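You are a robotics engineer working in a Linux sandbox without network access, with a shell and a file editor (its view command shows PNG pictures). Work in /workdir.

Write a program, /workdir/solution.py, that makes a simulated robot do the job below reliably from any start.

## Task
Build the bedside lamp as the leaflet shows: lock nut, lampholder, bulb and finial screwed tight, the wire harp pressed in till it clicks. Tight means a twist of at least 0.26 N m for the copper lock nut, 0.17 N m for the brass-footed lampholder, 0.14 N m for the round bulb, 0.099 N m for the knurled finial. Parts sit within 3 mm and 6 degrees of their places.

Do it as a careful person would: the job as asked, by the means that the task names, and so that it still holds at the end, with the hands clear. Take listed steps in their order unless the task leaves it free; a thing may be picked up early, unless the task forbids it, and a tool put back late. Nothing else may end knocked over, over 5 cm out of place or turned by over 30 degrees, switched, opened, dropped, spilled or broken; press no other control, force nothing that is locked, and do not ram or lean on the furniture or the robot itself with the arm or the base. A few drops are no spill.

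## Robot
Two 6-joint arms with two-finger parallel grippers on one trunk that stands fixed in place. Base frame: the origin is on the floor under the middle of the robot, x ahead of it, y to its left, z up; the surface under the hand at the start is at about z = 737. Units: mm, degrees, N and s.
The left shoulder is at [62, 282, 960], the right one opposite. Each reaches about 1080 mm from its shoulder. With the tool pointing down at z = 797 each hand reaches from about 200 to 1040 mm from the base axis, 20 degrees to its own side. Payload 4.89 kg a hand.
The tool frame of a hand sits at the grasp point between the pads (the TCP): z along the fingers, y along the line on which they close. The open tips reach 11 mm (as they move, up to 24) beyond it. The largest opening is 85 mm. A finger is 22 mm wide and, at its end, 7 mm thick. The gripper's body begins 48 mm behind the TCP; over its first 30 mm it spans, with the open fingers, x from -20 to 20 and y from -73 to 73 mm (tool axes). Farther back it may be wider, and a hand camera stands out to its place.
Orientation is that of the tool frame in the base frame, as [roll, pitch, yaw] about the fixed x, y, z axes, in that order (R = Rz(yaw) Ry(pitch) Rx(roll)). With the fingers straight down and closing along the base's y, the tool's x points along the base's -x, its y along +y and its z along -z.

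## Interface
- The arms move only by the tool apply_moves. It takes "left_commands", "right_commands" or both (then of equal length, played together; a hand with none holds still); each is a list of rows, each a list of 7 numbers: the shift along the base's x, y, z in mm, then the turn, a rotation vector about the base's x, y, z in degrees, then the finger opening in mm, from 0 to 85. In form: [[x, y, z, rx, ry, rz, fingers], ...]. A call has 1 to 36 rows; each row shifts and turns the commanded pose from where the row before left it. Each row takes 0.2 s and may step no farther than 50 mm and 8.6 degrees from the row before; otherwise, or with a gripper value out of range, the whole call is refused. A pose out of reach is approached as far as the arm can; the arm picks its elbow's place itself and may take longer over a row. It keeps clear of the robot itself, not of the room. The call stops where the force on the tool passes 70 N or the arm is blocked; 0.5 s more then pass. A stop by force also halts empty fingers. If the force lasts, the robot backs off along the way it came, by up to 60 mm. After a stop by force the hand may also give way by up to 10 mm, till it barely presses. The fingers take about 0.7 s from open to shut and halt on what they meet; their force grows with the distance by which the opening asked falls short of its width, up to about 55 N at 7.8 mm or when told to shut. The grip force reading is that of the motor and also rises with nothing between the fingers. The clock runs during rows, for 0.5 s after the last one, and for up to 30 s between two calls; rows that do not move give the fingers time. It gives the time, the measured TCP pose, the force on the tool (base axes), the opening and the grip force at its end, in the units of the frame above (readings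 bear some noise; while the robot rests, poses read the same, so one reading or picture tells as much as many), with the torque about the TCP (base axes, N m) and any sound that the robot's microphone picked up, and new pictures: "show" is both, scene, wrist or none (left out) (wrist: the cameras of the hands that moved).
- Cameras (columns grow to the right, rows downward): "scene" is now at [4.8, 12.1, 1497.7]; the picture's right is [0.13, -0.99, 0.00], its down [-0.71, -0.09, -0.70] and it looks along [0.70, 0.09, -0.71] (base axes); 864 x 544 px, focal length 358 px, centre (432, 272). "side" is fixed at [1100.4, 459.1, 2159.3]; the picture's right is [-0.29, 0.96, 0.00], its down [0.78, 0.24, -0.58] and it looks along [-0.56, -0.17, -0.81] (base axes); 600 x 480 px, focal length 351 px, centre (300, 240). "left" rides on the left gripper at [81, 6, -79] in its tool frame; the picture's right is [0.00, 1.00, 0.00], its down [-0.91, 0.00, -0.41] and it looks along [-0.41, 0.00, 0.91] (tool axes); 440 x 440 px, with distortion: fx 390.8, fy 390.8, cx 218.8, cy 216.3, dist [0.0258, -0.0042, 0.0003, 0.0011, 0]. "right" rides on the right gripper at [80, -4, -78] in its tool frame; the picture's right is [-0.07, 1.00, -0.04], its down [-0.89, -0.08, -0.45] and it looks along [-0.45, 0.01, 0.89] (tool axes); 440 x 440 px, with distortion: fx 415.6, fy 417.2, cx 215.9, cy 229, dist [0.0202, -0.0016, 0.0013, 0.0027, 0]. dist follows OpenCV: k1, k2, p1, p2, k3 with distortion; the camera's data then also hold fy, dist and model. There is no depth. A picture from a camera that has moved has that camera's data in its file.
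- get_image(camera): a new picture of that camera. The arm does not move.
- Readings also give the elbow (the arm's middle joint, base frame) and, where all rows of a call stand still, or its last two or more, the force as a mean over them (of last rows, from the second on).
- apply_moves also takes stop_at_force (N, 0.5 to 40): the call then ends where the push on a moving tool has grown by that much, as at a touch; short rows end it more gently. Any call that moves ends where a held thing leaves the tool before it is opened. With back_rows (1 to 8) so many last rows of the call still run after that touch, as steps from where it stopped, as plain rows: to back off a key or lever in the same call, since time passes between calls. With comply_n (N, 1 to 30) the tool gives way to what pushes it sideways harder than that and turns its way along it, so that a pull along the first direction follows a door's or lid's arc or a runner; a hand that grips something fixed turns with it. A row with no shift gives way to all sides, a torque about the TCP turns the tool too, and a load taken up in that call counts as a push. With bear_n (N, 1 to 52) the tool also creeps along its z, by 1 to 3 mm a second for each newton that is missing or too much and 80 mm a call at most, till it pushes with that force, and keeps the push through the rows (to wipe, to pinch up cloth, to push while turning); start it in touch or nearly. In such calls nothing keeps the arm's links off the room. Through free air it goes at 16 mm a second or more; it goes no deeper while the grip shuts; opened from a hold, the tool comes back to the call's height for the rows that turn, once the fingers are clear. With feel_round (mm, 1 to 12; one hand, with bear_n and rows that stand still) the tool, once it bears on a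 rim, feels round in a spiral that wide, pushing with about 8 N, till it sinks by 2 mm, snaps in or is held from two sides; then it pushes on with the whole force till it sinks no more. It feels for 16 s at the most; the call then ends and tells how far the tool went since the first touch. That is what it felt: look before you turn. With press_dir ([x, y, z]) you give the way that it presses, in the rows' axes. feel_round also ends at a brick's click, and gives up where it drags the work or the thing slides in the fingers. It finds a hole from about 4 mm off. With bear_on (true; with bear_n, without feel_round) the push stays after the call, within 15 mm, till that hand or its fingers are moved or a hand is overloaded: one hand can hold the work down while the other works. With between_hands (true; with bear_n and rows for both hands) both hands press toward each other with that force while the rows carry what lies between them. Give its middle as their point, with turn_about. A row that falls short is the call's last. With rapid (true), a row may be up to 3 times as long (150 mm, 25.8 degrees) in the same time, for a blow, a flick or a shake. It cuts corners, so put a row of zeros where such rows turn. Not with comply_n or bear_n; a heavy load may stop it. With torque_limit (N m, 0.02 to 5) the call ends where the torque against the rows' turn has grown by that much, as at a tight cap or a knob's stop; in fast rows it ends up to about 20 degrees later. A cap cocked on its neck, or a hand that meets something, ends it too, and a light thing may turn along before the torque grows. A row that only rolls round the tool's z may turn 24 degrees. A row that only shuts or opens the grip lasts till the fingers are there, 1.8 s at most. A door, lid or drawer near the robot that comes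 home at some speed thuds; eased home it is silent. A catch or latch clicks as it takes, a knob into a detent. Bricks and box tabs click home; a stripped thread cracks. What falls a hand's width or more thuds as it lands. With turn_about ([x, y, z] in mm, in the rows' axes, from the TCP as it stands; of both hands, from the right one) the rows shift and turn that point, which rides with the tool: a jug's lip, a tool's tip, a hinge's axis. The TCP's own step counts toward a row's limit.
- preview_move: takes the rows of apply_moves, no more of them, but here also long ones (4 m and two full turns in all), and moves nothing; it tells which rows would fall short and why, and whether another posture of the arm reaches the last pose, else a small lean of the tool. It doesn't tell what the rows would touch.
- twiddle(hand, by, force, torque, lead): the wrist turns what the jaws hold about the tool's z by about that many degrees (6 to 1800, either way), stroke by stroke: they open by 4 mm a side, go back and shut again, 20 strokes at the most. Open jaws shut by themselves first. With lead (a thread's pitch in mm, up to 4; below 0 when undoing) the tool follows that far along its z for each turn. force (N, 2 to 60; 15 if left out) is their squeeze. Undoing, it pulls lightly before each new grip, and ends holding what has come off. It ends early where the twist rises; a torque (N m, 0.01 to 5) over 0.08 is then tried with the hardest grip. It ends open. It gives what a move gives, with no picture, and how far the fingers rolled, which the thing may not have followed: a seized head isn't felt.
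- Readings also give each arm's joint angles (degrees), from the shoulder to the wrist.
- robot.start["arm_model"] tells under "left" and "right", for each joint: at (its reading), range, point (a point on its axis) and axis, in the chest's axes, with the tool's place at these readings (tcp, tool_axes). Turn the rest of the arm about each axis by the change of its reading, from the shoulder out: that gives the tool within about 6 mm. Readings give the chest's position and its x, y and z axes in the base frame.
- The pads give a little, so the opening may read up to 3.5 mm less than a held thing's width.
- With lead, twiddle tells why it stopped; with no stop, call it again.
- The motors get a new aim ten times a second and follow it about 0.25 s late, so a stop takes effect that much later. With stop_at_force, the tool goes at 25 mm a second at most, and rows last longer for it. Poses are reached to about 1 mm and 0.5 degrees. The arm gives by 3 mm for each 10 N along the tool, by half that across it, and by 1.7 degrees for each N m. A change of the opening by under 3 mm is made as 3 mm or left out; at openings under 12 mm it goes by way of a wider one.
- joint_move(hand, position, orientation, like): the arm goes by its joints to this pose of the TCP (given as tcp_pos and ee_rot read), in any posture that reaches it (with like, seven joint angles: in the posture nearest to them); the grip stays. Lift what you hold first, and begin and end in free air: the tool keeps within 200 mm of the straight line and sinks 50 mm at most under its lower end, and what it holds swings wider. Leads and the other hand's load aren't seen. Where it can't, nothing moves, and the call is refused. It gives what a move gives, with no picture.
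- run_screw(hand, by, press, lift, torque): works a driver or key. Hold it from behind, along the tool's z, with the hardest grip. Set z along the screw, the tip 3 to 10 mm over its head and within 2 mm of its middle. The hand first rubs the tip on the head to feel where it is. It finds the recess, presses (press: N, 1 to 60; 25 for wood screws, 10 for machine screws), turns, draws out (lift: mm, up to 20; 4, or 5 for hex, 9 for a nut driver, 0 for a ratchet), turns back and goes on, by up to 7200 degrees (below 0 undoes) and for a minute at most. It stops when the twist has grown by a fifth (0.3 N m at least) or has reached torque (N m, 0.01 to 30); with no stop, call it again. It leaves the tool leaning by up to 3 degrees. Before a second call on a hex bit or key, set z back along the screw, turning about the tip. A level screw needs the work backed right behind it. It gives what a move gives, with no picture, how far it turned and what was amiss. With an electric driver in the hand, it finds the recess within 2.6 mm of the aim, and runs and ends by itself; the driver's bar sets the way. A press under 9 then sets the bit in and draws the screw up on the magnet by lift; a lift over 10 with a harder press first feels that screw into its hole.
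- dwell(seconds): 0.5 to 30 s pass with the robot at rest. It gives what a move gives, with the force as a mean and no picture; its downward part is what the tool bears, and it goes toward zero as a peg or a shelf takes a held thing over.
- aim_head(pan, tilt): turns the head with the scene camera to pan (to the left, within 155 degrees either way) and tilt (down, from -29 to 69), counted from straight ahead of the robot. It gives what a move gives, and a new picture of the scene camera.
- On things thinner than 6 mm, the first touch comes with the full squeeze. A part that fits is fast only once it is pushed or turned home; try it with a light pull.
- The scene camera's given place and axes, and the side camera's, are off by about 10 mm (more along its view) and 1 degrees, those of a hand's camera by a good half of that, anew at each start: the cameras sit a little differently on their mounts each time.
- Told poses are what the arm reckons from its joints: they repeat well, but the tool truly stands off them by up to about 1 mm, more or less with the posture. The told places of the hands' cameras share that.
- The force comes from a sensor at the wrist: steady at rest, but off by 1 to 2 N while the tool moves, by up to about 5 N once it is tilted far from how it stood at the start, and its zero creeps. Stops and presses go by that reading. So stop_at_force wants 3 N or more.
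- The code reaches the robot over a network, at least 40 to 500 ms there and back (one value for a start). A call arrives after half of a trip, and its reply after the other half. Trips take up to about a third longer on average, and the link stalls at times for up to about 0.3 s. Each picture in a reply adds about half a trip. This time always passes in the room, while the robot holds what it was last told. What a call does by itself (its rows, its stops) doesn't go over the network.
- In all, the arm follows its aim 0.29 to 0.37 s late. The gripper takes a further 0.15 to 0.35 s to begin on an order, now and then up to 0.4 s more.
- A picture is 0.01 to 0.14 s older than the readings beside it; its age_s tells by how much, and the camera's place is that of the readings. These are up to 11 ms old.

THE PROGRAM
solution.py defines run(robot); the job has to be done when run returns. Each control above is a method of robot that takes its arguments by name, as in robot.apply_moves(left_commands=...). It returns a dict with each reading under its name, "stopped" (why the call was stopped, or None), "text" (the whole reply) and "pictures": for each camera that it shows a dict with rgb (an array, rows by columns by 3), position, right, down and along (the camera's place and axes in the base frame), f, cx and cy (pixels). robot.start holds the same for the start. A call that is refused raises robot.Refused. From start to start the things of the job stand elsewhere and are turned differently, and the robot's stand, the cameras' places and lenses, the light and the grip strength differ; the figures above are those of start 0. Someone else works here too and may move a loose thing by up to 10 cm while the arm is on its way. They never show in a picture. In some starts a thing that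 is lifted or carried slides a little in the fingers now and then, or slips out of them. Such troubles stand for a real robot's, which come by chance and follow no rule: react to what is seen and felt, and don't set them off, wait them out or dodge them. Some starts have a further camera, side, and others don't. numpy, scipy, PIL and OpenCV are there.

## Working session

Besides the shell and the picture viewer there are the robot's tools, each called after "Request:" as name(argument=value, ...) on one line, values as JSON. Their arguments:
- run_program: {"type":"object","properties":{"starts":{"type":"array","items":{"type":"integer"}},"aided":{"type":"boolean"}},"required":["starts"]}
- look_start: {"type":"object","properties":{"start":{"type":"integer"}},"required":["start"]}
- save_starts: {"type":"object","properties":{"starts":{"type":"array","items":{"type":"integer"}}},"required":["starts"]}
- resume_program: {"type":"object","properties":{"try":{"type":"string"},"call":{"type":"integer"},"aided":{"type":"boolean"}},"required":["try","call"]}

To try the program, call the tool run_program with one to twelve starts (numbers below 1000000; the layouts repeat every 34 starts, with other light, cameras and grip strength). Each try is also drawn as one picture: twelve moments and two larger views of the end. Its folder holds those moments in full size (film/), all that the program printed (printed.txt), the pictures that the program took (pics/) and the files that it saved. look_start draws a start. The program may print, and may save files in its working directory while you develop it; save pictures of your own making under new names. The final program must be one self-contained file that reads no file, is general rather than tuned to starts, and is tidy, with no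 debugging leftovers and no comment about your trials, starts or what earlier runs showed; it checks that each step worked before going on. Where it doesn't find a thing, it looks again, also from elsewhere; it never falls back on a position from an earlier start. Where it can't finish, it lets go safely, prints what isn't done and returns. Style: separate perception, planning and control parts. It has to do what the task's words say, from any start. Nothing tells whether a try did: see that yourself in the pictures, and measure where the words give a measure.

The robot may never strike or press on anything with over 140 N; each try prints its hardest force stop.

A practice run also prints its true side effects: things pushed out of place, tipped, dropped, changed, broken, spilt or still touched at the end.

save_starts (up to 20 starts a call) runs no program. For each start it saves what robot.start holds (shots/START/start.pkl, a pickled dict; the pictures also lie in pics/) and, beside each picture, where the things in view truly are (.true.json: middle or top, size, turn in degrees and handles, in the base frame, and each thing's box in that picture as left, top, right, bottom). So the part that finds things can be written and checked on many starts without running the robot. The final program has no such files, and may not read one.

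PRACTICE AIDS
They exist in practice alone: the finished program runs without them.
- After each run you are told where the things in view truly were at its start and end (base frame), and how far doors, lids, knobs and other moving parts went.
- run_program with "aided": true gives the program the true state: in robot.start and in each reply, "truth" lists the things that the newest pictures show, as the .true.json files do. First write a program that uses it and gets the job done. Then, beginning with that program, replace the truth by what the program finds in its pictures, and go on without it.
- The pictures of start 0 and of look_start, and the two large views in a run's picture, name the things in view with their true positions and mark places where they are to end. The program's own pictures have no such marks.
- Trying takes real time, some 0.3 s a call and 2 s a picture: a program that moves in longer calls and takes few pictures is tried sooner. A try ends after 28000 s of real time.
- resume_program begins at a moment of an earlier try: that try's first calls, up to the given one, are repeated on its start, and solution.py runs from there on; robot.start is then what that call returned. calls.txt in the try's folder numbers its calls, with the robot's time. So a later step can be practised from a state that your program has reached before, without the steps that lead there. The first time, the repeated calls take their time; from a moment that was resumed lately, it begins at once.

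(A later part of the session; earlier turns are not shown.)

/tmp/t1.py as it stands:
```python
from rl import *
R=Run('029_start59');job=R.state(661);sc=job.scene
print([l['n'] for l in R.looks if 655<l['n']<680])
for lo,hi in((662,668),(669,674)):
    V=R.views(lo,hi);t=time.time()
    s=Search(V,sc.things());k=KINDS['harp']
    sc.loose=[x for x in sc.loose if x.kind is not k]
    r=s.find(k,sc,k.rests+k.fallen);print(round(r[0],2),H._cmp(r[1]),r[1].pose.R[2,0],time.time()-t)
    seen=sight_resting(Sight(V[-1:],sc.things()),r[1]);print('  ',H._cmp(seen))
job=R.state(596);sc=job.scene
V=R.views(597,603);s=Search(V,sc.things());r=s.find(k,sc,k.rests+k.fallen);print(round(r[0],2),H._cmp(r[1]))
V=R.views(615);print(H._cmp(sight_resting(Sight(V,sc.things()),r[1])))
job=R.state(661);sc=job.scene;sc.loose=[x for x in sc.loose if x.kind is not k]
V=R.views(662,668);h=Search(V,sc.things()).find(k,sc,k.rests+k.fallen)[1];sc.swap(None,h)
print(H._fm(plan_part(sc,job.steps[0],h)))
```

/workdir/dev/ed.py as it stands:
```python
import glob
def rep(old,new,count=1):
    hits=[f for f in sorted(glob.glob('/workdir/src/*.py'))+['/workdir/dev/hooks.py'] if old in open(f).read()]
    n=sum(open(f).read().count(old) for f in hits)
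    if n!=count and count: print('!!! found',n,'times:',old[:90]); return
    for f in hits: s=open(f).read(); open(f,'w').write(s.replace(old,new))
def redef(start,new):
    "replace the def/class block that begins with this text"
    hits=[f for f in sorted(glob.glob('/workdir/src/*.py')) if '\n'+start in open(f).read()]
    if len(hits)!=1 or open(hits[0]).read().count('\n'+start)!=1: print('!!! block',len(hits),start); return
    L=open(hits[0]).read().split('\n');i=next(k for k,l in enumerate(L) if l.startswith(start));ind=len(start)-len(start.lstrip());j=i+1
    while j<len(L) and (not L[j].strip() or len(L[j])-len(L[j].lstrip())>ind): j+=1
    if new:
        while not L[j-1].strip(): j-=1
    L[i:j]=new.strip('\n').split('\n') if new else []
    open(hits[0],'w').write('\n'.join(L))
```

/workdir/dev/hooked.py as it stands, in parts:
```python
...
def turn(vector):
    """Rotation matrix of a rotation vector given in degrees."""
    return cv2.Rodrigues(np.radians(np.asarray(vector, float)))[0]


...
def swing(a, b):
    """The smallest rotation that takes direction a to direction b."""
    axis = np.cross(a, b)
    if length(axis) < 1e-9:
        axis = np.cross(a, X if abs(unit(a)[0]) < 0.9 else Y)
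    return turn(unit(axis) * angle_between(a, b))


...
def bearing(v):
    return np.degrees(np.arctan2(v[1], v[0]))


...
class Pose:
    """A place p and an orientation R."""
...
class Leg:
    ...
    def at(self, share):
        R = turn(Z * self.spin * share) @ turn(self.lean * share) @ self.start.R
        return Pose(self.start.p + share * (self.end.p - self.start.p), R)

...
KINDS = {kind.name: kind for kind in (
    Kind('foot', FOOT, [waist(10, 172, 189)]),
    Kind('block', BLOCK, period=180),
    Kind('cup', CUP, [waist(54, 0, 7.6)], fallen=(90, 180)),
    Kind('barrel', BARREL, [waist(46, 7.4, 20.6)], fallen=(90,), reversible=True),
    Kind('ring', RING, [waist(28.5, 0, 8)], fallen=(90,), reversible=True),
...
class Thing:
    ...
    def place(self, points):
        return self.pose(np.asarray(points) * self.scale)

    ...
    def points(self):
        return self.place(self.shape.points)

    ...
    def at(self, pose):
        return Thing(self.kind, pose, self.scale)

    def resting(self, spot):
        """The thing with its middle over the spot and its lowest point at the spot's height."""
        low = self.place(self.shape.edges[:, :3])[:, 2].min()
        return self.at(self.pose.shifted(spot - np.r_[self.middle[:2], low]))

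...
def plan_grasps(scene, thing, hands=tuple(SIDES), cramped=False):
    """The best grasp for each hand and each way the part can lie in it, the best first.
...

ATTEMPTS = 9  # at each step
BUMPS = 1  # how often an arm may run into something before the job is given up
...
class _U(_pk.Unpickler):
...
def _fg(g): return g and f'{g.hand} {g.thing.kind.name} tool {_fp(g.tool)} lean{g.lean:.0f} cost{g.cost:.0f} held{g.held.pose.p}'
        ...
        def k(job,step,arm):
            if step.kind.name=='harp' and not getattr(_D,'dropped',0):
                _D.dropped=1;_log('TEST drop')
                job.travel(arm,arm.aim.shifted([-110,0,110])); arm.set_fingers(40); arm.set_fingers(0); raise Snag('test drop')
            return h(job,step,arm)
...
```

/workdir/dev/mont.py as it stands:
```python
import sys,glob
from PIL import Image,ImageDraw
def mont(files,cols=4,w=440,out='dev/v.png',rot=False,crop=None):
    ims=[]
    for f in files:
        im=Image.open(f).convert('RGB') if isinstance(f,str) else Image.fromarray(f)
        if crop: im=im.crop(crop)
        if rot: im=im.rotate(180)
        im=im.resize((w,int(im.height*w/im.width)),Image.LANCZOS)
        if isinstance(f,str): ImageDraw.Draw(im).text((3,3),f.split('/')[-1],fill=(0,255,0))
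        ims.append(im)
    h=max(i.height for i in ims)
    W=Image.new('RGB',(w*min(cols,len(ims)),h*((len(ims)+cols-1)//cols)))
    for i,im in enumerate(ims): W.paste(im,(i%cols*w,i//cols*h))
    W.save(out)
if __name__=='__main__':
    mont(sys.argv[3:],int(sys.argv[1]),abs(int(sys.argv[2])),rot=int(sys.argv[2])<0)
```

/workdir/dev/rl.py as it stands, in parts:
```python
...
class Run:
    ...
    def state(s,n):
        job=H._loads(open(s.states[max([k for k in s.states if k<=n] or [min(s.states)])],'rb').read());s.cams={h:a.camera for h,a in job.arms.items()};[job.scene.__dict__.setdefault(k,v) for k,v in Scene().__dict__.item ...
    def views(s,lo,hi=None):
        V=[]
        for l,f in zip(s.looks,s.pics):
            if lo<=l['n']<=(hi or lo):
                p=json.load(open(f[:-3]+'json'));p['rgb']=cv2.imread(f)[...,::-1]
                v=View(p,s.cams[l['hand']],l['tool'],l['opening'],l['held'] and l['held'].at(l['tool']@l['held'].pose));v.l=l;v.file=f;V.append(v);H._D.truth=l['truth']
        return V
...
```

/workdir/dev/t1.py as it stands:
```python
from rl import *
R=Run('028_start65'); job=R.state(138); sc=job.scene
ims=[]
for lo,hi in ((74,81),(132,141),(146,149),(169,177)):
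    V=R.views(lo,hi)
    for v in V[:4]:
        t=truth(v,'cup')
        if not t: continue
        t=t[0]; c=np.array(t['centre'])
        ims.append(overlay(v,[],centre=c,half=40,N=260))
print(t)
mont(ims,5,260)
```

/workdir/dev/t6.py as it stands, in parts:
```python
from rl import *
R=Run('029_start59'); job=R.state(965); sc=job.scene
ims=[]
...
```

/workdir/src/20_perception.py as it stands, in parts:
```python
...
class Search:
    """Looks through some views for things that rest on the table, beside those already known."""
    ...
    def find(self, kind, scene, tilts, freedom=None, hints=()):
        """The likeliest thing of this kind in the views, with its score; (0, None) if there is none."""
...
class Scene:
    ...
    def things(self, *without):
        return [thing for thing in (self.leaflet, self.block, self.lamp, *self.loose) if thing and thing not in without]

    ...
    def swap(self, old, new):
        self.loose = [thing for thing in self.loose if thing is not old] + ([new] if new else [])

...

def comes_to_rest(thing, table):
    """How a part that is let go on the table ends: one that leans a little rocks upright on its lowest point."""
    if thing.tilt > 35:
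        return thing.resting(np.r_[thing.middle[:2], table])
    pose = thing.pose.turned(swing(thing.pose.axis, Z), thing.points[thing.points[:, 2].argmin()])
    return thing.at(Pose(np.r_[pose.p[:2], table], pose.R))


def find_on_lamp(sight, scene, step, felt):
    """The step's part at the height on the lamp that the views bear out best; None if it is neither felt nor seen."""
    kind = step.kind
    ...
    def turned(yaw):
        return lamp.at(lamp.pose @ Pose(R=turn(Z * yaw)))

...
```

```bash
cd /workdir && sed -n '/^class Terrain/,/^def plan_harp_aside/p' src/30_planning.py
```

```text
class Terrain:
    """A height map of the table. A hand that is clear of it can also come and go straight up."""

    CELL, ORIGIN, SIZE = 2.0, np.array([350.0, -650.0]), np.array([500, 750])
    MARGINS = (2, 4, 8, 14, 22, WRIST_RADIUS + 6, FOREARM_RADIUS + 7)  # the grades of clearance
    ROOMY = 3  # the grade wanted on the way

    def __init__(self, scene, *without):
        self.table, self.waiting_arm = scene.table, scene.waiting_arm
        heights = np.full(self.SIZE, -1e3, 'f') if scene.surroundings is None else scene.surroundings.copy()
        for thing in filter(None, [*scene.things(*without), scene.mounted]):
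            np.maximum.at(heights, self.cells(thing.points), thing.points[:, 2].astype('f'))
        maps = []
        for inner, margin in zip((0, *self.MARGINS), self.MARGINS):
            size = 2 * round((margin - inner) / self.CELL) + 1
            heights = cv2.dilate(heights, cv2.getStructuringElement(cv2.MORPH_ELLIPSE, (size, size)))
            maps.append(heights + margin - 1.5)
        self.maps = np.dstack(maps)

    @classmethod
    def around(cls, bench):
        """The heights that are kept free for the neighbours' things."""
        spots = np.indices(cls.SIZE).transpose(1, 2, 0) * cls.CELL + cls.ORIGIN
        heights = neighbours_height(*((spots - bench.p[:2]) @ bench.R[:2, :2]).transpose(2, 0, 1))
        return np.where(heights > 0, heights + bench.p[2], -1e3).astype('f')

    def cells(self, points):
        return tuple(np.clip(((points[:, :2] - self.ORIGIN) / self.CELL).astype(int), 0, self.SIZE - 1).T)

    @cached_property
    def _distances(self):
        return cv2.distanceTransform((self.maps[..., 0] < 0).astype(np.uint8), cv2.DIST_L2, 5) * self.CELL

    def room(self, spots):
        """The distance from each spot to the nearest thing."""
        return self._distances[self.cells(spots)]

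    def grade(self, points):
        """How many of the margins all these points keep."""
        return (self.maps[self.cells(points)] < points[:, 2:]).all(0).sum()

    def arm_touches(self, stance):
        """Whether the wrist or the forearm comes too near to anything."""
        return any(links[:, 2].min() < self.table + self.MARGINS[k] or self.grade(links) <= len(self.MARGINS) + k
                   for links, k in ((stance.wrist, -2), (stance.forearm, -1)))

    def clearance(self, stance, opening):
        """The grade of a hand's clearance, up to 5; 0 if it or its arm touches."""
        fingers, body = stance.tool(finger_points(round(opening))), stance.tool(HAND_POINTS)
        if min(fingers[:, 2].min(), body[:, 2].min() - 2.5) < self.table or self.arm_touches(stance):
            return 0
        return max(min(self.grade(fingers), self.grade(body) - 1, 5), 0)

    def crowding(self, stance, outline):
        """How often the arm and these points of its hand come within the narrow margins."""
        points = stance.tool(outline)
        crowded = self.maps[self.cells(points)][:, :self.ROOMY] > points[:, 2:]
        return crowded.sum() + (points[:, 2] < self.table + 5).sum() + self.arm_touches(stance)

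    def cost(self, hand, tool, opening, rise=HOVER + 10):
        """How awkward it is to work at this pose and to come to it from above; infinite if it can't be done."""
        stance = posture(hand, tool)
        above = stance and posture(hand, tool.shifted(Z * rise))
        grade = above and self.clearance(stance, opening)
        if not grade or (self.waiting_arm and gap_between(above.spheres, self.waiting_arm.spheres) < 50):
            return np.inf
        joints = np.array([stance.joints, above.joints])
        spare = np.minimum(joints - JOINT_RANGE[:, 0], JOINT_RANGE[:, 1] - joints).min(0)
        return (40, 18, 7, 2, 0)[grade - 1] + np.maximum(14 - spare, 0).sum() + 0.02 * abs(stance.joints[5])


def free_to_rise(hand, tool, table):
    """Whether the arm is long enough to lift the tool straight up over the loose parts."""
    return bool(posture(hand, Pose(np.r_[tool.p[:2], max(tool.p[2], table + 210)], tool.R)))


def way_points(hand, start, goal, table):
    """Poses by which a way from the start to the goal may lead."""
    poses = [parking(hand).shifted([90, -SIDES[hand] * inward, rise]) for inward, rise in ((50, 0), (220, 70))]
    for pose, other in ((start, goal), (goal, start)):
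        poses += [pose.shifted(Z * rise) for rise in (20, 45, 80, 120, 160, 200, 250, 320, 390)
                  if pose.p[2] + rise < table + 500]
        inward = unit((shoulder(hand) * [1, 0.3, 1] - pose.p) * [1, 1, 0])
        poses += [Pose(np.r_[(pose.p + inward * back)[:2], table + height], axes)
                  for back, height in ((-60, 260), (25, 150), (70, 220), (70, 350), (140, 280), (200, 400))
                  for axes in (pose.R, tool_axes(tool_yaw(pose)))]
        if not free_to_rise(hand, pose, table):
            poses += [pose.shifted(turn(Z * yaw) @ inward * way + Z * rise)
                      for yaw in (-85, -55, 55, 85) for way, rise in ((70, 0), (130, 30))]
        poses.append(Pose(np.r_[(pose.p + other.p)[:2] / 2, max(pose.p[2], other.p[2])], pose.R))
    return [pose for pose in poses if posture(hand, pose)]


def plan_route(terrain, hand, start, goal, opening, load, other_arm, roomy=True):
    """The legs of a short way between two poses that keeps clear of everything, or None.

    The load is given in the tool's frame, the other arm as spheres. Where it can, the way also keeps
    above parts that may have been moved unseen.
    """
    cargo = load.points[::max(1, len(load.points) // 500)] if load else np.zeros((1, 3))
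    outline = np.vstack([cargo, finger_points(round(opening)), HAND_POINTS])

    def clear(stance):
        carried = stance.tool(cargo)
        grade = min(terrain.clearance(stance, opening), terrain.grade(carried) - 1)
        return grade >= terrain.ROOMY and carried[:, 2].min() > terrain.table + 70

    def squeezes_through(leg, stances):
        """Whether the leg is cramped only while it draws away from the start or nears the goal."""
        crowding = np.array([terrain.crowding(stance, outline) for stance in stances])
        widest = crowding.argmin()
        leaving, arriving = np.diff(crowding[:widest + 1]), np.diff(crowding[widest:])
        return (crowding[widest] == 0 and (leaving <= 0).all() and (arriving >= 0).all()
                and (crowding[-1] == 0 or Leg(leg.end, goal).plumb))

    def passable(leg):
        stances = []
        for share in np.linspace(0, 1, int(leg.steps(14, 6) * (1 if roomy else 2)) + 2):
            stance = posture(hand, leg.at(share), slack=3 + 12 * (1 - share) * (leg.start is start))
            if not stance or (stances and abs(stance.joints - stances[-1].joints).max() > 60):
                return False
            if gap_between(stance.spheres, other_arm) < (0 if leg.plumb else 15):
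                return False
            if roomy and not leg.plumb and not clear(stance):
                return False
            stances.append(stance)
        return roomy or leg.plumb or squeezes_through(leg, stances)

    def connect(a, b):
        direct = Leg(a, b)
        other_way_round = [] if direct.plumb else [Leg(a, b, direct.spin - np.copysign(360, direct.spin))]
        return next(filter(passable, [direct, *other_way_round]), None)

    def effort(i, j):
        return Leg(nodes[i], nodes[j]).steps(1, 0.2) + 0.2 * length(nodes[i].p - nodes[j].p)

    nodes = [start, goal, *way_points(hand, start, goal, terrain.table)]
    ways = {0: []}
    remaining = [effort(i, 1) for i in range(len(nodes))]
    queue = [(effort(0, j) + remaining[j], 0, j) for j in range(1, len(nodes))]
    heapq.heapify(queue)
    while queue and 1 not in ways:
        total, i, j = heapq.heappop(queue)
        leg = j not in ways and connect(nodes[i], nodes[j])
        if leg:
            ways[j] = ways[i] + [leg]
            for k in set(range(len(nodes))) - set(ways):
                heapq.heappush(queue, (total - remaining[j] + 60 + effort(j, k) + remaining[k], j, k))
    if roomy and 1 not in ways:
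        return plan_route(terrain, hand, start, goal, opening, load, other_arm, roomy=False)
    return ways.get(1)


@dataclass
class Grasp:
    """A way to take a part: where the tool closes, and how the part then lies in the tool's frame."""
    hand: str
    thing: Thing
    hold: Hold
    tool: Pose
    held: Thing
    skew: float = 0  # by how much the closing fingers turn the part
    cost: float = 0

    @property
    def width(self):
        return self.hold.width * self.thing.scale

    @property
    def opening(self):
        skew, off_middle = np.radians(self.skew), abs(self.held.place(self.hold.ends.mean(0))[0])
        askew = self.width / np.cos(skew) + 2 * (PAD_HALF + off_middle) * np.tan(skew)
        return min(askew + FINGER_ROOM, 3 * self.thing.reach + FINGER_ROOM, WIDE_OPEN)

    @property
    def lean(self):
        """The angle between the hand and the part's axis."""
        return angle_between(self.held.pose.axis, -Z)

    @property
    def nudges(self):
        """Whether it is only good for getting the part out of a corner, as it may turn it or fail to hold it."""
        return self.skew > MOST_SKEW

    def tool_for(self, pose):
        """The tool pose that brings the part to this pose."""
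        return pose @ self.held.pose.inverse


@dataclass
class Move:
    """A grasp, and where to set the part down if it can't go straight on the lamp."""
    grasp: Grasp
    goal: Pose = None


PAD_ACROSS, PAD_DEPTHS = np.arange(-10, 10.1, 1), np.arange(1, 20, 0.5)
PAD_SPOTS = np.array([(x, 0, -depth) for x in PAD_ACROSS for depth in PAD_DEPTHS])


def place_pads(thing, hold, axes, table):
    """The tool pose that lays most of the hold well inside the pads, and how firm that is (0 to 1).

    The pads stay off the table and off the rest of the part, and above its underside so that it can be set down.
    """
    centre, half = thing.place(hold.ends.mean(0)), hold.width * thing.scale / 2
    contact = PAD_SPOTS[:, None] + (thing.place(np.linspace(*hold.ends, 9)) - centre) @ axes
    firmness = np.sqrt(np.clip(np.minimum(PAD_HALF - abs(contact[..., 0]), -contact[..., 2]) / 6, 0, 1)).mean(1)
    outside = half + FINGER_ROOM / 2 + PAD_THICK
    corners = np.array([(x, y, 0) for x in (-PAD_HALF, PAD_HALF) for y in (-outside, outside)])
    corners = centre + (corners - PAD_SPOTS[:, None]) @ axes.T
    underside = -np.inf if thing.inverted else -2.5 if thing.kind.perches and thing.lying else 1.3
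    allowed = (corners[..., 2].min(1) > table + 1.3) & (((corners - thing.pose.p) @ thing.pose.axis).min(1) > underside)
    x, y, z = ((thing.points[length(thing.points - centre) < outside + 25] - centre) @ axes).T
    swept = (abs(y) > half + 2) & (abs(y) < outside + 7)
    under_pad = abs(x[swept] + PAD_ACROSS[:, None]) < PAD_HALF + 1.5
    allowed &= (PAD_DEPTHS < np.where(under_pad, z[swept], 99).min(1, initial=99)[:, None] - 1.3).ravel()
    best = np.argmax((firmness - 0.003 * length(PAD_SPOTS)) * allowed)
    return Pose(centre - axes @ (PAD_SPOTS[best] + Z * fingertip(2 * half)), axes), firmness[best] * allowed[best]


def make_grasp(hand, thing, hold, axes, table, most_skew=90):
    """The grasp with the hand in these axes, or None if the pads get no good hold."""
    start, end = thing.place(hold.ends)
    squared = end - start - axes[:, 1] * (axes[:, 1] @ (end - start))
    skew = angle_between(end - start, squared) if length(squared) > 1 else 90
    if skew > (60 if thing.rolled else most_skew):
        return None
    swivel = turn(Z * (bearing(squared) - bearing(end - start))) if skew > MOST_SKEW else swing(end - start, squared)
    settled = thing if thing.rolled else thing.at(thing.pose.turned(swivel, (start + end) / 2))
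    tool, firmness = place_pads(settled, hold, axes, table)
    held = thing.at(tool.inverse @ settled.pose)
    behind_fingers = held.place(Z * hold.ends[0, 2])[0] < -15
    cost = hold.cost + 60 * (1 - firmness) + 50 * abs(axes[2, 1]) + 0.4 * skew + 30 * behind_fingers
    return Grasp(hand, thing, hold, tool, held, 0 if thing.rolled else skew, cost) if firmness > 0.3 else None


def regrasp(grasp, thing, table):
    """The same grasp on the part as it has been seen since, or None."""
    if thing.pose.axis @ grasp.thing.pose.axis < 0:
        return None
    column = 2 if thing.lying else 0
    spin = bearing(thing.pose.R[:, column]) - bearing(grasp.thing.pose.R[:, column])
    return make_grasp(grasp.hand, thing, grasp.hold, turn(Z * spin) @ grasp.tool.R, table)


def lies_over(upper, lower):
    """Whether lifting the lower thing would lift or push the upper one."""
    if length(upper.middle - lower.middle) > upper.reach + lower.reach or upper.middle[2] < lower.middle[2]:
        return False
    a, b = upper.points[::len(upper.points) // 600 + 1], lower.points[::len(lower.points) // 2000 + 1]
    return ((cdist(a[:, :2], b[:, :2]) < 1.5) & (a[:, 2:] > b[:, 2] + 3)).any(1).mean() > 0.04


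def with_way_out(terrain, grasps):
    """Those of the grasps to which a route leads. Grasps that are much alike share a verdict."""
    verdicts = []

    def has_route(grasp):
        hand, other = grasp.hand, other_hand(grasp.hand)
        for known, verdict in verdicts:
            if known.hand == hand and Leg(known.tool, grasp.tool).steps(15, 12) < 1:
                return verdict
        waiting = terrain.waiting_arm or posture(other, parking(other))
        above, load = grasp.tool.shifted(Z * HOVER), None if grasp.thing.kind.name == 'foot' else grasp.held
        verdicts.append((grasp, plan_route(terrain, hand, above, parking(hand), grasp.opening, load, waiting.spheres)))
        return verdicts[-1][1]

    return [grasp for grasp in grasps if free_to_rise(grasp.hand, grasp.tool, terrain.table) or has_route(grasp)]


def plan_grasps(scene, thing, hands=tuple(SIDES), cramped=False):
    """The best grasp for each hand and each way the part can lie in it, the best first.

    Only for a part that is hemmed in are hands tried that close askew.
    """
    if any(lies_over(other, thing) for other in scene.loose if other is not thing):
        return []
    terrain, best = Terrain(scene, thing), {}
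    askew = cramped and thing.lying
    yaws = bearing(thing.pose.R[:, 2 if thing.lying else 0]) + np.arange(0, 360, 7.5 if cramped else 15)
    for yaw, tilt, side in itertools.product(yaws, range(-60, 56, 5), (0, -10, 10, -20, 20) if askew else (0,)):
        axes = turn(heading(yaw) * side) @ tool_axes(yaw, tilt)
        reaching = [hand for hand in hands if posture(hand, Pose(thing.handle - 20 * axes[:, 2], axes), slack=15)]
        for hold in thing.kind.holds if reaching else ():
            grasp = make_grasp(None, thing, hold, axes, scene.table, 78 if askew and not side else MOST_SKEW)
            for hand in reaching if grasp else ():
                lie = np.round(grasp.held.pose.R[:, 0 if thing.kind.period else 2:] * 12)
                key = (hand, hold, grasp.nudges, *lie.ravel())
                openings = np.linspace(grasp.opening, grasp.width, 4 if grasp.nudges else 1)
                cost = grasp.cost + max(terrain.cost(hand, grasp.tool, opening) for opening in openings)
                cost += 60 * sum(Leg(tool, grasp.tool).steps(15, 25) < 1 for tool in scene.fumbled)
                if cost < (best[key].cost if key in best else np.inf):
                    best[key] = replace(grasp, hand=hand, cost=cost)
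    grasps = with_way_out(terrain, sorted(best.values(), key=lambda grasp: grasp.cost))
    if not grasps and not cramped:
        return plan_grasps(scene, thing, hands, cramped=True)
    return [grasp for grasp in grasps if not grasp.nudges] or grasps[:1]


def saddle_heading(scene):
    """The heading of the saddle at which the hand that brings the harp can lean in the harp's plane."""
    return bearing(scene.lamp.pose.p - shoulder(nearer_hand(scene.block.middle)) * [1, 0.7, 1])


def plan_seating(scene, terrain, step, grasp):
    """The best heading of the part on the lamp, with its cost."""
    kind = step.kind
    rise = (scene.lamp.shape.height - step.landing) * scene.scale + 25
    options = []
    for yaw in {'harp': (0, 180), 'shade': range(30, 360, 60)}.get(kind.name, range(0, 360, 15)):
        pose = scene.on_lamp(kind, step.landing, yaw).pose
        tool = grasp.tool_for(pose)
        cost = terrain.cost(grasp.hand, tool.shifted(Z * 2), grasp.width + FINGER_ROOM, rise)
        if kind.name == 'saddle':
            cost += 0.4 * abs(wrap(bearing(pose.R[:, 0]) - saddle_heading(scene), 180))
        if kind.perches and cost < np.inf:
            cost += 5 * max(wound(grasp.hand, tool) - 40, 0)
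        options.append((cost, yaw))
    return min(options)


def wound(hand, tool):
    """How far the wrist is rolled in the sense that tightens."""
    return -SIDES[hand] * posture(hand, tool, slack=180).joints[5]


def plan_mounting(scene, step, grasps):
    """The best of the grasps with which the part can go straight on the lamp, or None."""
    terrain = Terrain(scene, grasps[0].thing)
    least, best = np.inf, None
    for grasp in grasps:
        if grasp.cost < least and grasp.lean < step.kind.most_lean:
            cost = grasp.cost + plan_seating(scene, terrain, step, grasp)[0] + 0.1 * grasp.lean
            least, best = min((least, best), (cost, Move(grasp)), key=first)
    return best


def table_spots(scene, inset):
    """A grid of spots that lie so far inside the mat."""
    lines = [np.arange(low + inset, high - inset, 10.0) for low, high in MAT.T]
    return scene.bench(list(itertools.product(*lines, [0])))


def free_spots(scene, terrain, hand, radius, count=8):
    """Roomy spots off the lamp's way that this hand and the one nearer to the lamp can reach; the best first."""
    spots = table_spots(scene, 45)
    lane = np.linspace(scene.lamp.pose.p, scene.lamp.pose.p if scene.site is None else scene.site, 16)
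    room = np.minimum(terrain.room(spots), cdist(spots, lane).min(1) - FOOT_RADIUS) - radius
    builder = nearer_hand(lane[-1])
    to_builder = length((spots - shoulder(builder))[:, :2])
    merit = (np.minimum(room, 70) - 0.6 * np.maximum(to_builder - 840, 0)
             - 0.15 * np.maximum(reach_of(spots)[1] - 880, 0) - 0.8 * np.maximum(190 - length(spots - lane[-1]), 0))

    def trouble(name, spot):
        return min(75, *(terrain.cost(name, Pose(spot + Z * 26, tool_axes(yaw)), 35) for yaw in range(0, 360, 60)))

    chosen = []
    for i in sorted(np.flatnonzero(room > 12), key=lambda k: -merit[k]):
        if all(length(spots[i] - other) > 40 for _, other in chosen):
            chosen.append((trouble(builder, spots[i]) + 2 * trouble(hand, spots[i]) - merit[i], spots[i]))
    return [spot for _, spot in sorted(chosen, key=first)[:count]]


def plan_set_down(terrain, spots, grasp, axes):
    """Poses in which the part can be set down tilted as in these axes, with their costs, the best first."""
    options = []
    for yaw in range(0, 360, 20):
        pose = grasp.held.at(Pose(R=turn(Z * yaw) @ axes)).resting(np.zeros(3)).pose
        for rank, spot in enumerate(spots):
            cost = terrain.cost(grasp.hand, grasp.tool_for(pose.shifted(spot + Z * 2)), grasp.width + FINGER_ROOM)
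            options.append((cost + 2 * rank + 0.01 * abs(wrap(yaw)), pose.shifted(spot)))
    return sorted((option for option in options if option[0] < np.inf), key=first)


def plan_turning(scene, grasps):
    """A move that leaves the part nearer to upright, or None.

    A lying part is stood up, leaning so little that it rocks upright. An inverted one is turned as far
    as the hand can, and topples upright or on its side.
    """
    thing = grasps[0].thing
    terrain = Terrain(scene, thing)
    spots = {hand: free_spots(scene, terrain, hand, thing.reach * (1 + thing.inverted), 5) for hand in SIDES}
    tilts = (45, 52, 59, 66, 72) if thing.inverted else (0, 8, 16, 24)
    least, best = np.inf, None
    for tilt, grasp in itertools.product(tilts, grasps):
        up, own = grasp.held.pose.axis, grasp.cost + tilt
        if own < least and abs(up[1]) < 0.2 and tilt < grasp.lean < tilt + 76:
            axes = swing(turn(unit(np.cross(up, -Z)) * tilt) @ up, Z) @ grasp.held.pose.R
            for cost, goal in plan_set_down(terrain, spots[grasp.hand], grasp, axes)[:1]:
                least, best = min((least, best), (own + cost, Move(grasp, goal)), key=first)
    return best


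def plan_shifting(scene, grasps, suits=lambda scene, part: True):
    """A move that takes the part, lying as it does, to a free spot and a heading that suit, or None."""
    for hand in dict.fromkeys(grasp.hand for grasp in grasps):
        for grasp in [grasp for grasp in grasps if grasp.hand == hand][:2]:
            thing, tried = grasp.thing, []
            terrain = Terrain(scene, thing)
            spots = free_spots(scene, terrain, hand, length(thing.footprint[:, 0] - thing.middle[:2]).max())
            for _, goal in plan_set_down(terrain, spots, grasp, thing.pose.R):
                if len(tried) < 8 and all(length(goal.p - other.p) > 90 or (
                        thing.lying and angle_between(goal.axis, other.axis) > 50) for other in tried):
                    tried.append(goal)
                    after, part = copy.copy(scene), thing.at(goal)
                    after.swap(thing, part)
                    if grasp.nudges or suits(after, part):
                        return Move(grasp, goal)
    return None


def plan_part(scene, step, thing):
    """The next move that brings a part nearer to its place on the lamp, or None."""
    def progress(state, grasps):
        if not grasps or grasps[0].nudges:
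            return None
        turnable = thing.kind.stands and thing.tilt > 40
        return plan_mounting(state, step, grasps) or (plan_turning(state, grasps) if turnable else None)

    grasps = plan_grasps(scene, thing)
    return progress(scene, grasps) or plan_shifting(
        scene, grasps, lambda state, part: progress(state, plan_grasps(state, part)))


def plan_harp_aside(scene, harp, thing):
```

```bash
cd /workdir && cat > /tmp/t2.py <<'E'
from rl import *
R=Run('029_start59');k=KINDS['harp']
job=R.state(661);sc=job.scene;sc.loose=[x for x in sc.loose if x.kind is not k]
V=R.views(662,668);h=Search(V,sc.things()).find(k,sc,k.rests+k.fallen)[1];sc.swap(None,h)
print(sc.table,h.handle,h.place([0,0,135]),h.points[:,2].min(),[t.kind.name for t in sc.loose])
G=plan_grasps(sc,h);print(len(G))
for g in G[:8]:print(H._fg(g),g.skew)
E
dev/py /tmp/t2.py
```

```text
739.6238243167668 [802.43 -69.97 748.57] [792.8  -59.95 745.88] 739.7670857831245 ['shade', 'finial', 'harp']
12
right harp tool [789.92 -56.94 765.22] ax[  0.    0.  -57.3] yaw133.8 lean101 cost60 held[-128.39   -0.     -4.71] 1.9293635584704942e-13
right harp tool [789.92 -56.94 765.22] ax[  0.    0.  -57.3] yaw-46.2 lean101 cost61 held[128.39   0.    -4.71] 2.526913676304172e-13
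right harp tool [788.12 -55.07 766.5 ] ax[  6.9  -7.2 -56.4] yaw133.8 lean91 cost61 held[-129.59   -0.     19.37] 1.9293635584704942e-13
right harp tool [788.74 -55.72 765.86] ax[  3.5  -3.6 -57.1] yaw133.8 lean96 cost62 held[-129.95   -0.      7.28] 1.9293635584704942e-13
right harp tool [788.12 -55.07 766.5 ] ax[  6.9  -7.2 -56.4] yaw-46.2 lean91 cost62 held[129.59   0.    19.37] 2.526913676304172e-13
right harp tool [788.74 -55.72 765.86] ax[  3.5  -3.6 -57.1] yaw-46.2 lean96 cost63 held[129.95   0.     7.28] 2.526913676304172e-13
right harp tool [790.36 -57.41 766.02] ax[ -3.5   3.6 -57.1] yaw133.8 lean106 cost65 held[-126.92   -0.    -15.03] 1.9293635584704942e-13
right harp tool [791.54 -58.64 766.68] ax[ -6.9   7.2 -56.4] yaw133.8 lean111 cost66 held[-123.56   -0.    -25.09] 1.9293635584704942e-13
```

```bash
cd /workdir && cat > /tmp/e1.py <<'E'
import sys; sys.path.insert(0,'dev')
from ed import *
redef("def comes_to_rest(", '''def comes_to_rest(thing, table):
    """How a part that is let go on the table ends: one that leans a little rocks upright, a harp lies flat."""
    if thing.tilt < 35:
        pose = thing.pose.turned(swing(thing.pose.axis, Z), thing.points[thing.points[:, 2].argmin()])
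        return thing.at(Pose(np.r_[pose.p[:2], table], pose.R))
    if thing.kind.name == 'harp':
        flat = turn(Z * (bearing(thing.pose.axis) + 90)) @ turn(X * thing.kind.fallen[0])
        thing = thing.at(Pose(thing.pose.p, flat @ turn(Z * 180 * (flat[:, 0] @ thing.pose.R[:, 0] < 0))))
    return thing.resting(np.r_[thing.middle[:2], table])
''')
rep("after, part = copy.copy(scene), thing.at(goal)","after, part = copy.copy(scene), comes_to_rest(thing.at(goal), scene.table)")
rep("ATTEMPTS = 9  #","ATTEMPTS = 12  #")
E
python3 /tmp/e1.py; dev/py /tmp/t1.py | tail -1; python3 dev/build.py plain | grep -v "unused local"; (time dev/py dev/dry.py n 12:20) 2>&1 | tail -14 | cut -c1-200
```

```text
right harp tool [789.92 -56.94 765.22] ax[  0.    0.  -57.3] yaw133.8 lean101 cost60 held[-128.39   -0.     -4.71] goal [ 708.29 -163.74  770.31] ax[-54.6 -13.4 -10.9] yaw-74.2
unused: {'Step'}
long lines: [527, 1070, 1124, 1246, 1904, 1955, 2163, 2355, 2813]
12 ok 900s/90 |bal L5[foo] L40 
13 ok 1016s/139 |rin L5[foo] L35 |con L45[har] R15 R30 |fin R95~ LOAD-block@close_on.set_fingers LOAD-block@rise.follow R85 L0
14 ok 1089s/166 |cup R30[bul] LOAD-cup@close_on.set_fingers LOAD-cup@rise.follow L40 |sad L30[bul] L0[foo] R0 |lam R55 R0 RANGE |fin R75~ L85 L0
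15 ok 931s/80 |sad L55[lam] L0[foo] R0 
16 ok 916s/107 |sle L0[foo] L0 |fin R80 L35 L0
17 ok 997s/124 |bar L0[foo] R45 |fin R120~ R105 R85 L30 L0
18 ok 945s/143 |rin L10[foo] R35 |fin R85 L10 L0
19 ok 927s/88 |con L10[foo] L45 |fin R105 R85 L0

real	8m3.280s
user	15m41.823s
sys	0m0.809s
```

```bash
cd /workdir && grep -n "RANGE" -B3 -A2 dev/dry.py | cut -c1-220; sed -n '/^def posture/,$p' src/10_models.py
```

```text
45-        return r
46-    def hit(s,h):
47-        p=s.pose[h];st=posture(h,p,180);o=other_hand(h)
48:        if not posture(h,p,8): note('RANGE')
49-        if gap_between(st.spheres,posture(o,s.pose[o],180).spheres)<-5: note('ARMS')
50-        P=p(np.vstack([finger_points(round(s.w[h])),HAND_POINTS]));L=s.held[h] and p(s.held[h].points[::5])
def posture(hand, tool, slack=0):
    """The arm's elbow-up posture for a tool pose, or None if that is out of the joints' range."""
    mirror = np.array([1, SIDES[hand], 1])
    z, x = tool.axis * mirror, tool.R[:, 0] * mirror
    wrist = tool.p * mirror - HAND_LENGTH * z - ARM_BASE
    swivel = bearing(wrist) + np.degrees(np.arcsin(min(WRIST_SIDE / length(wrist[:2]), 1)))
    out, side = heading(swivel), heading(swivel + 90)
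    pitch = np.arctan2(-z[2], z @ out)
    link = np.sin(pitch) * out + np.cos(pitch) * Z
    ahead, up = (wrist - WRIST_LINK * link) @ out, wrist[2] - WRIST_LINK * link[2]
    bend = np.arccos(np.clip((ahead ** 2 + up ** 2 - UPPER_ARM ** 2 - FOREARM ** 2) / (2 * UPPER_ARM * FOREARM), -1, 1))
    lift = np.arctan2(ahead, up) - np.arctan2(FOREARM * np.sin(bend), UPPER_ARM + FOREARM * np.cos(bend))
    roll = np.arctan2(np.linalg.det([link, x, z]), -link @ x)
    joints = np.r_[-swivel, np.degrees([lift, bend, lift + bend + np.pi / 2 - pitch, np.arccos(-z @ side), roll])]
    if (joints < JOINT_RANGE[:, 0] - slack).any() or (joints > JOINT_RANGE[:, 1] + slack).any():
        return None
    elbow, end = UPPER_ARM * (np.sin(lift) * out + np.cos(lift) * Z), ahead * out + up * Z
    links = np.array([end - side * WRIST_SIDE / 2, wrist - 115 * link, wrist - 50 * link, wrist - 15 * z])
    return Posture(joints, (np.linspace(elbow, end, 9) + ARM_BASE) * mirror, (links + ARM_BASE) * mirror, tool)
```

```bash
cd /workdir && python3 dev/build.py dev tests=1 | grep -v "unused local"
```

```text
(no output)
```

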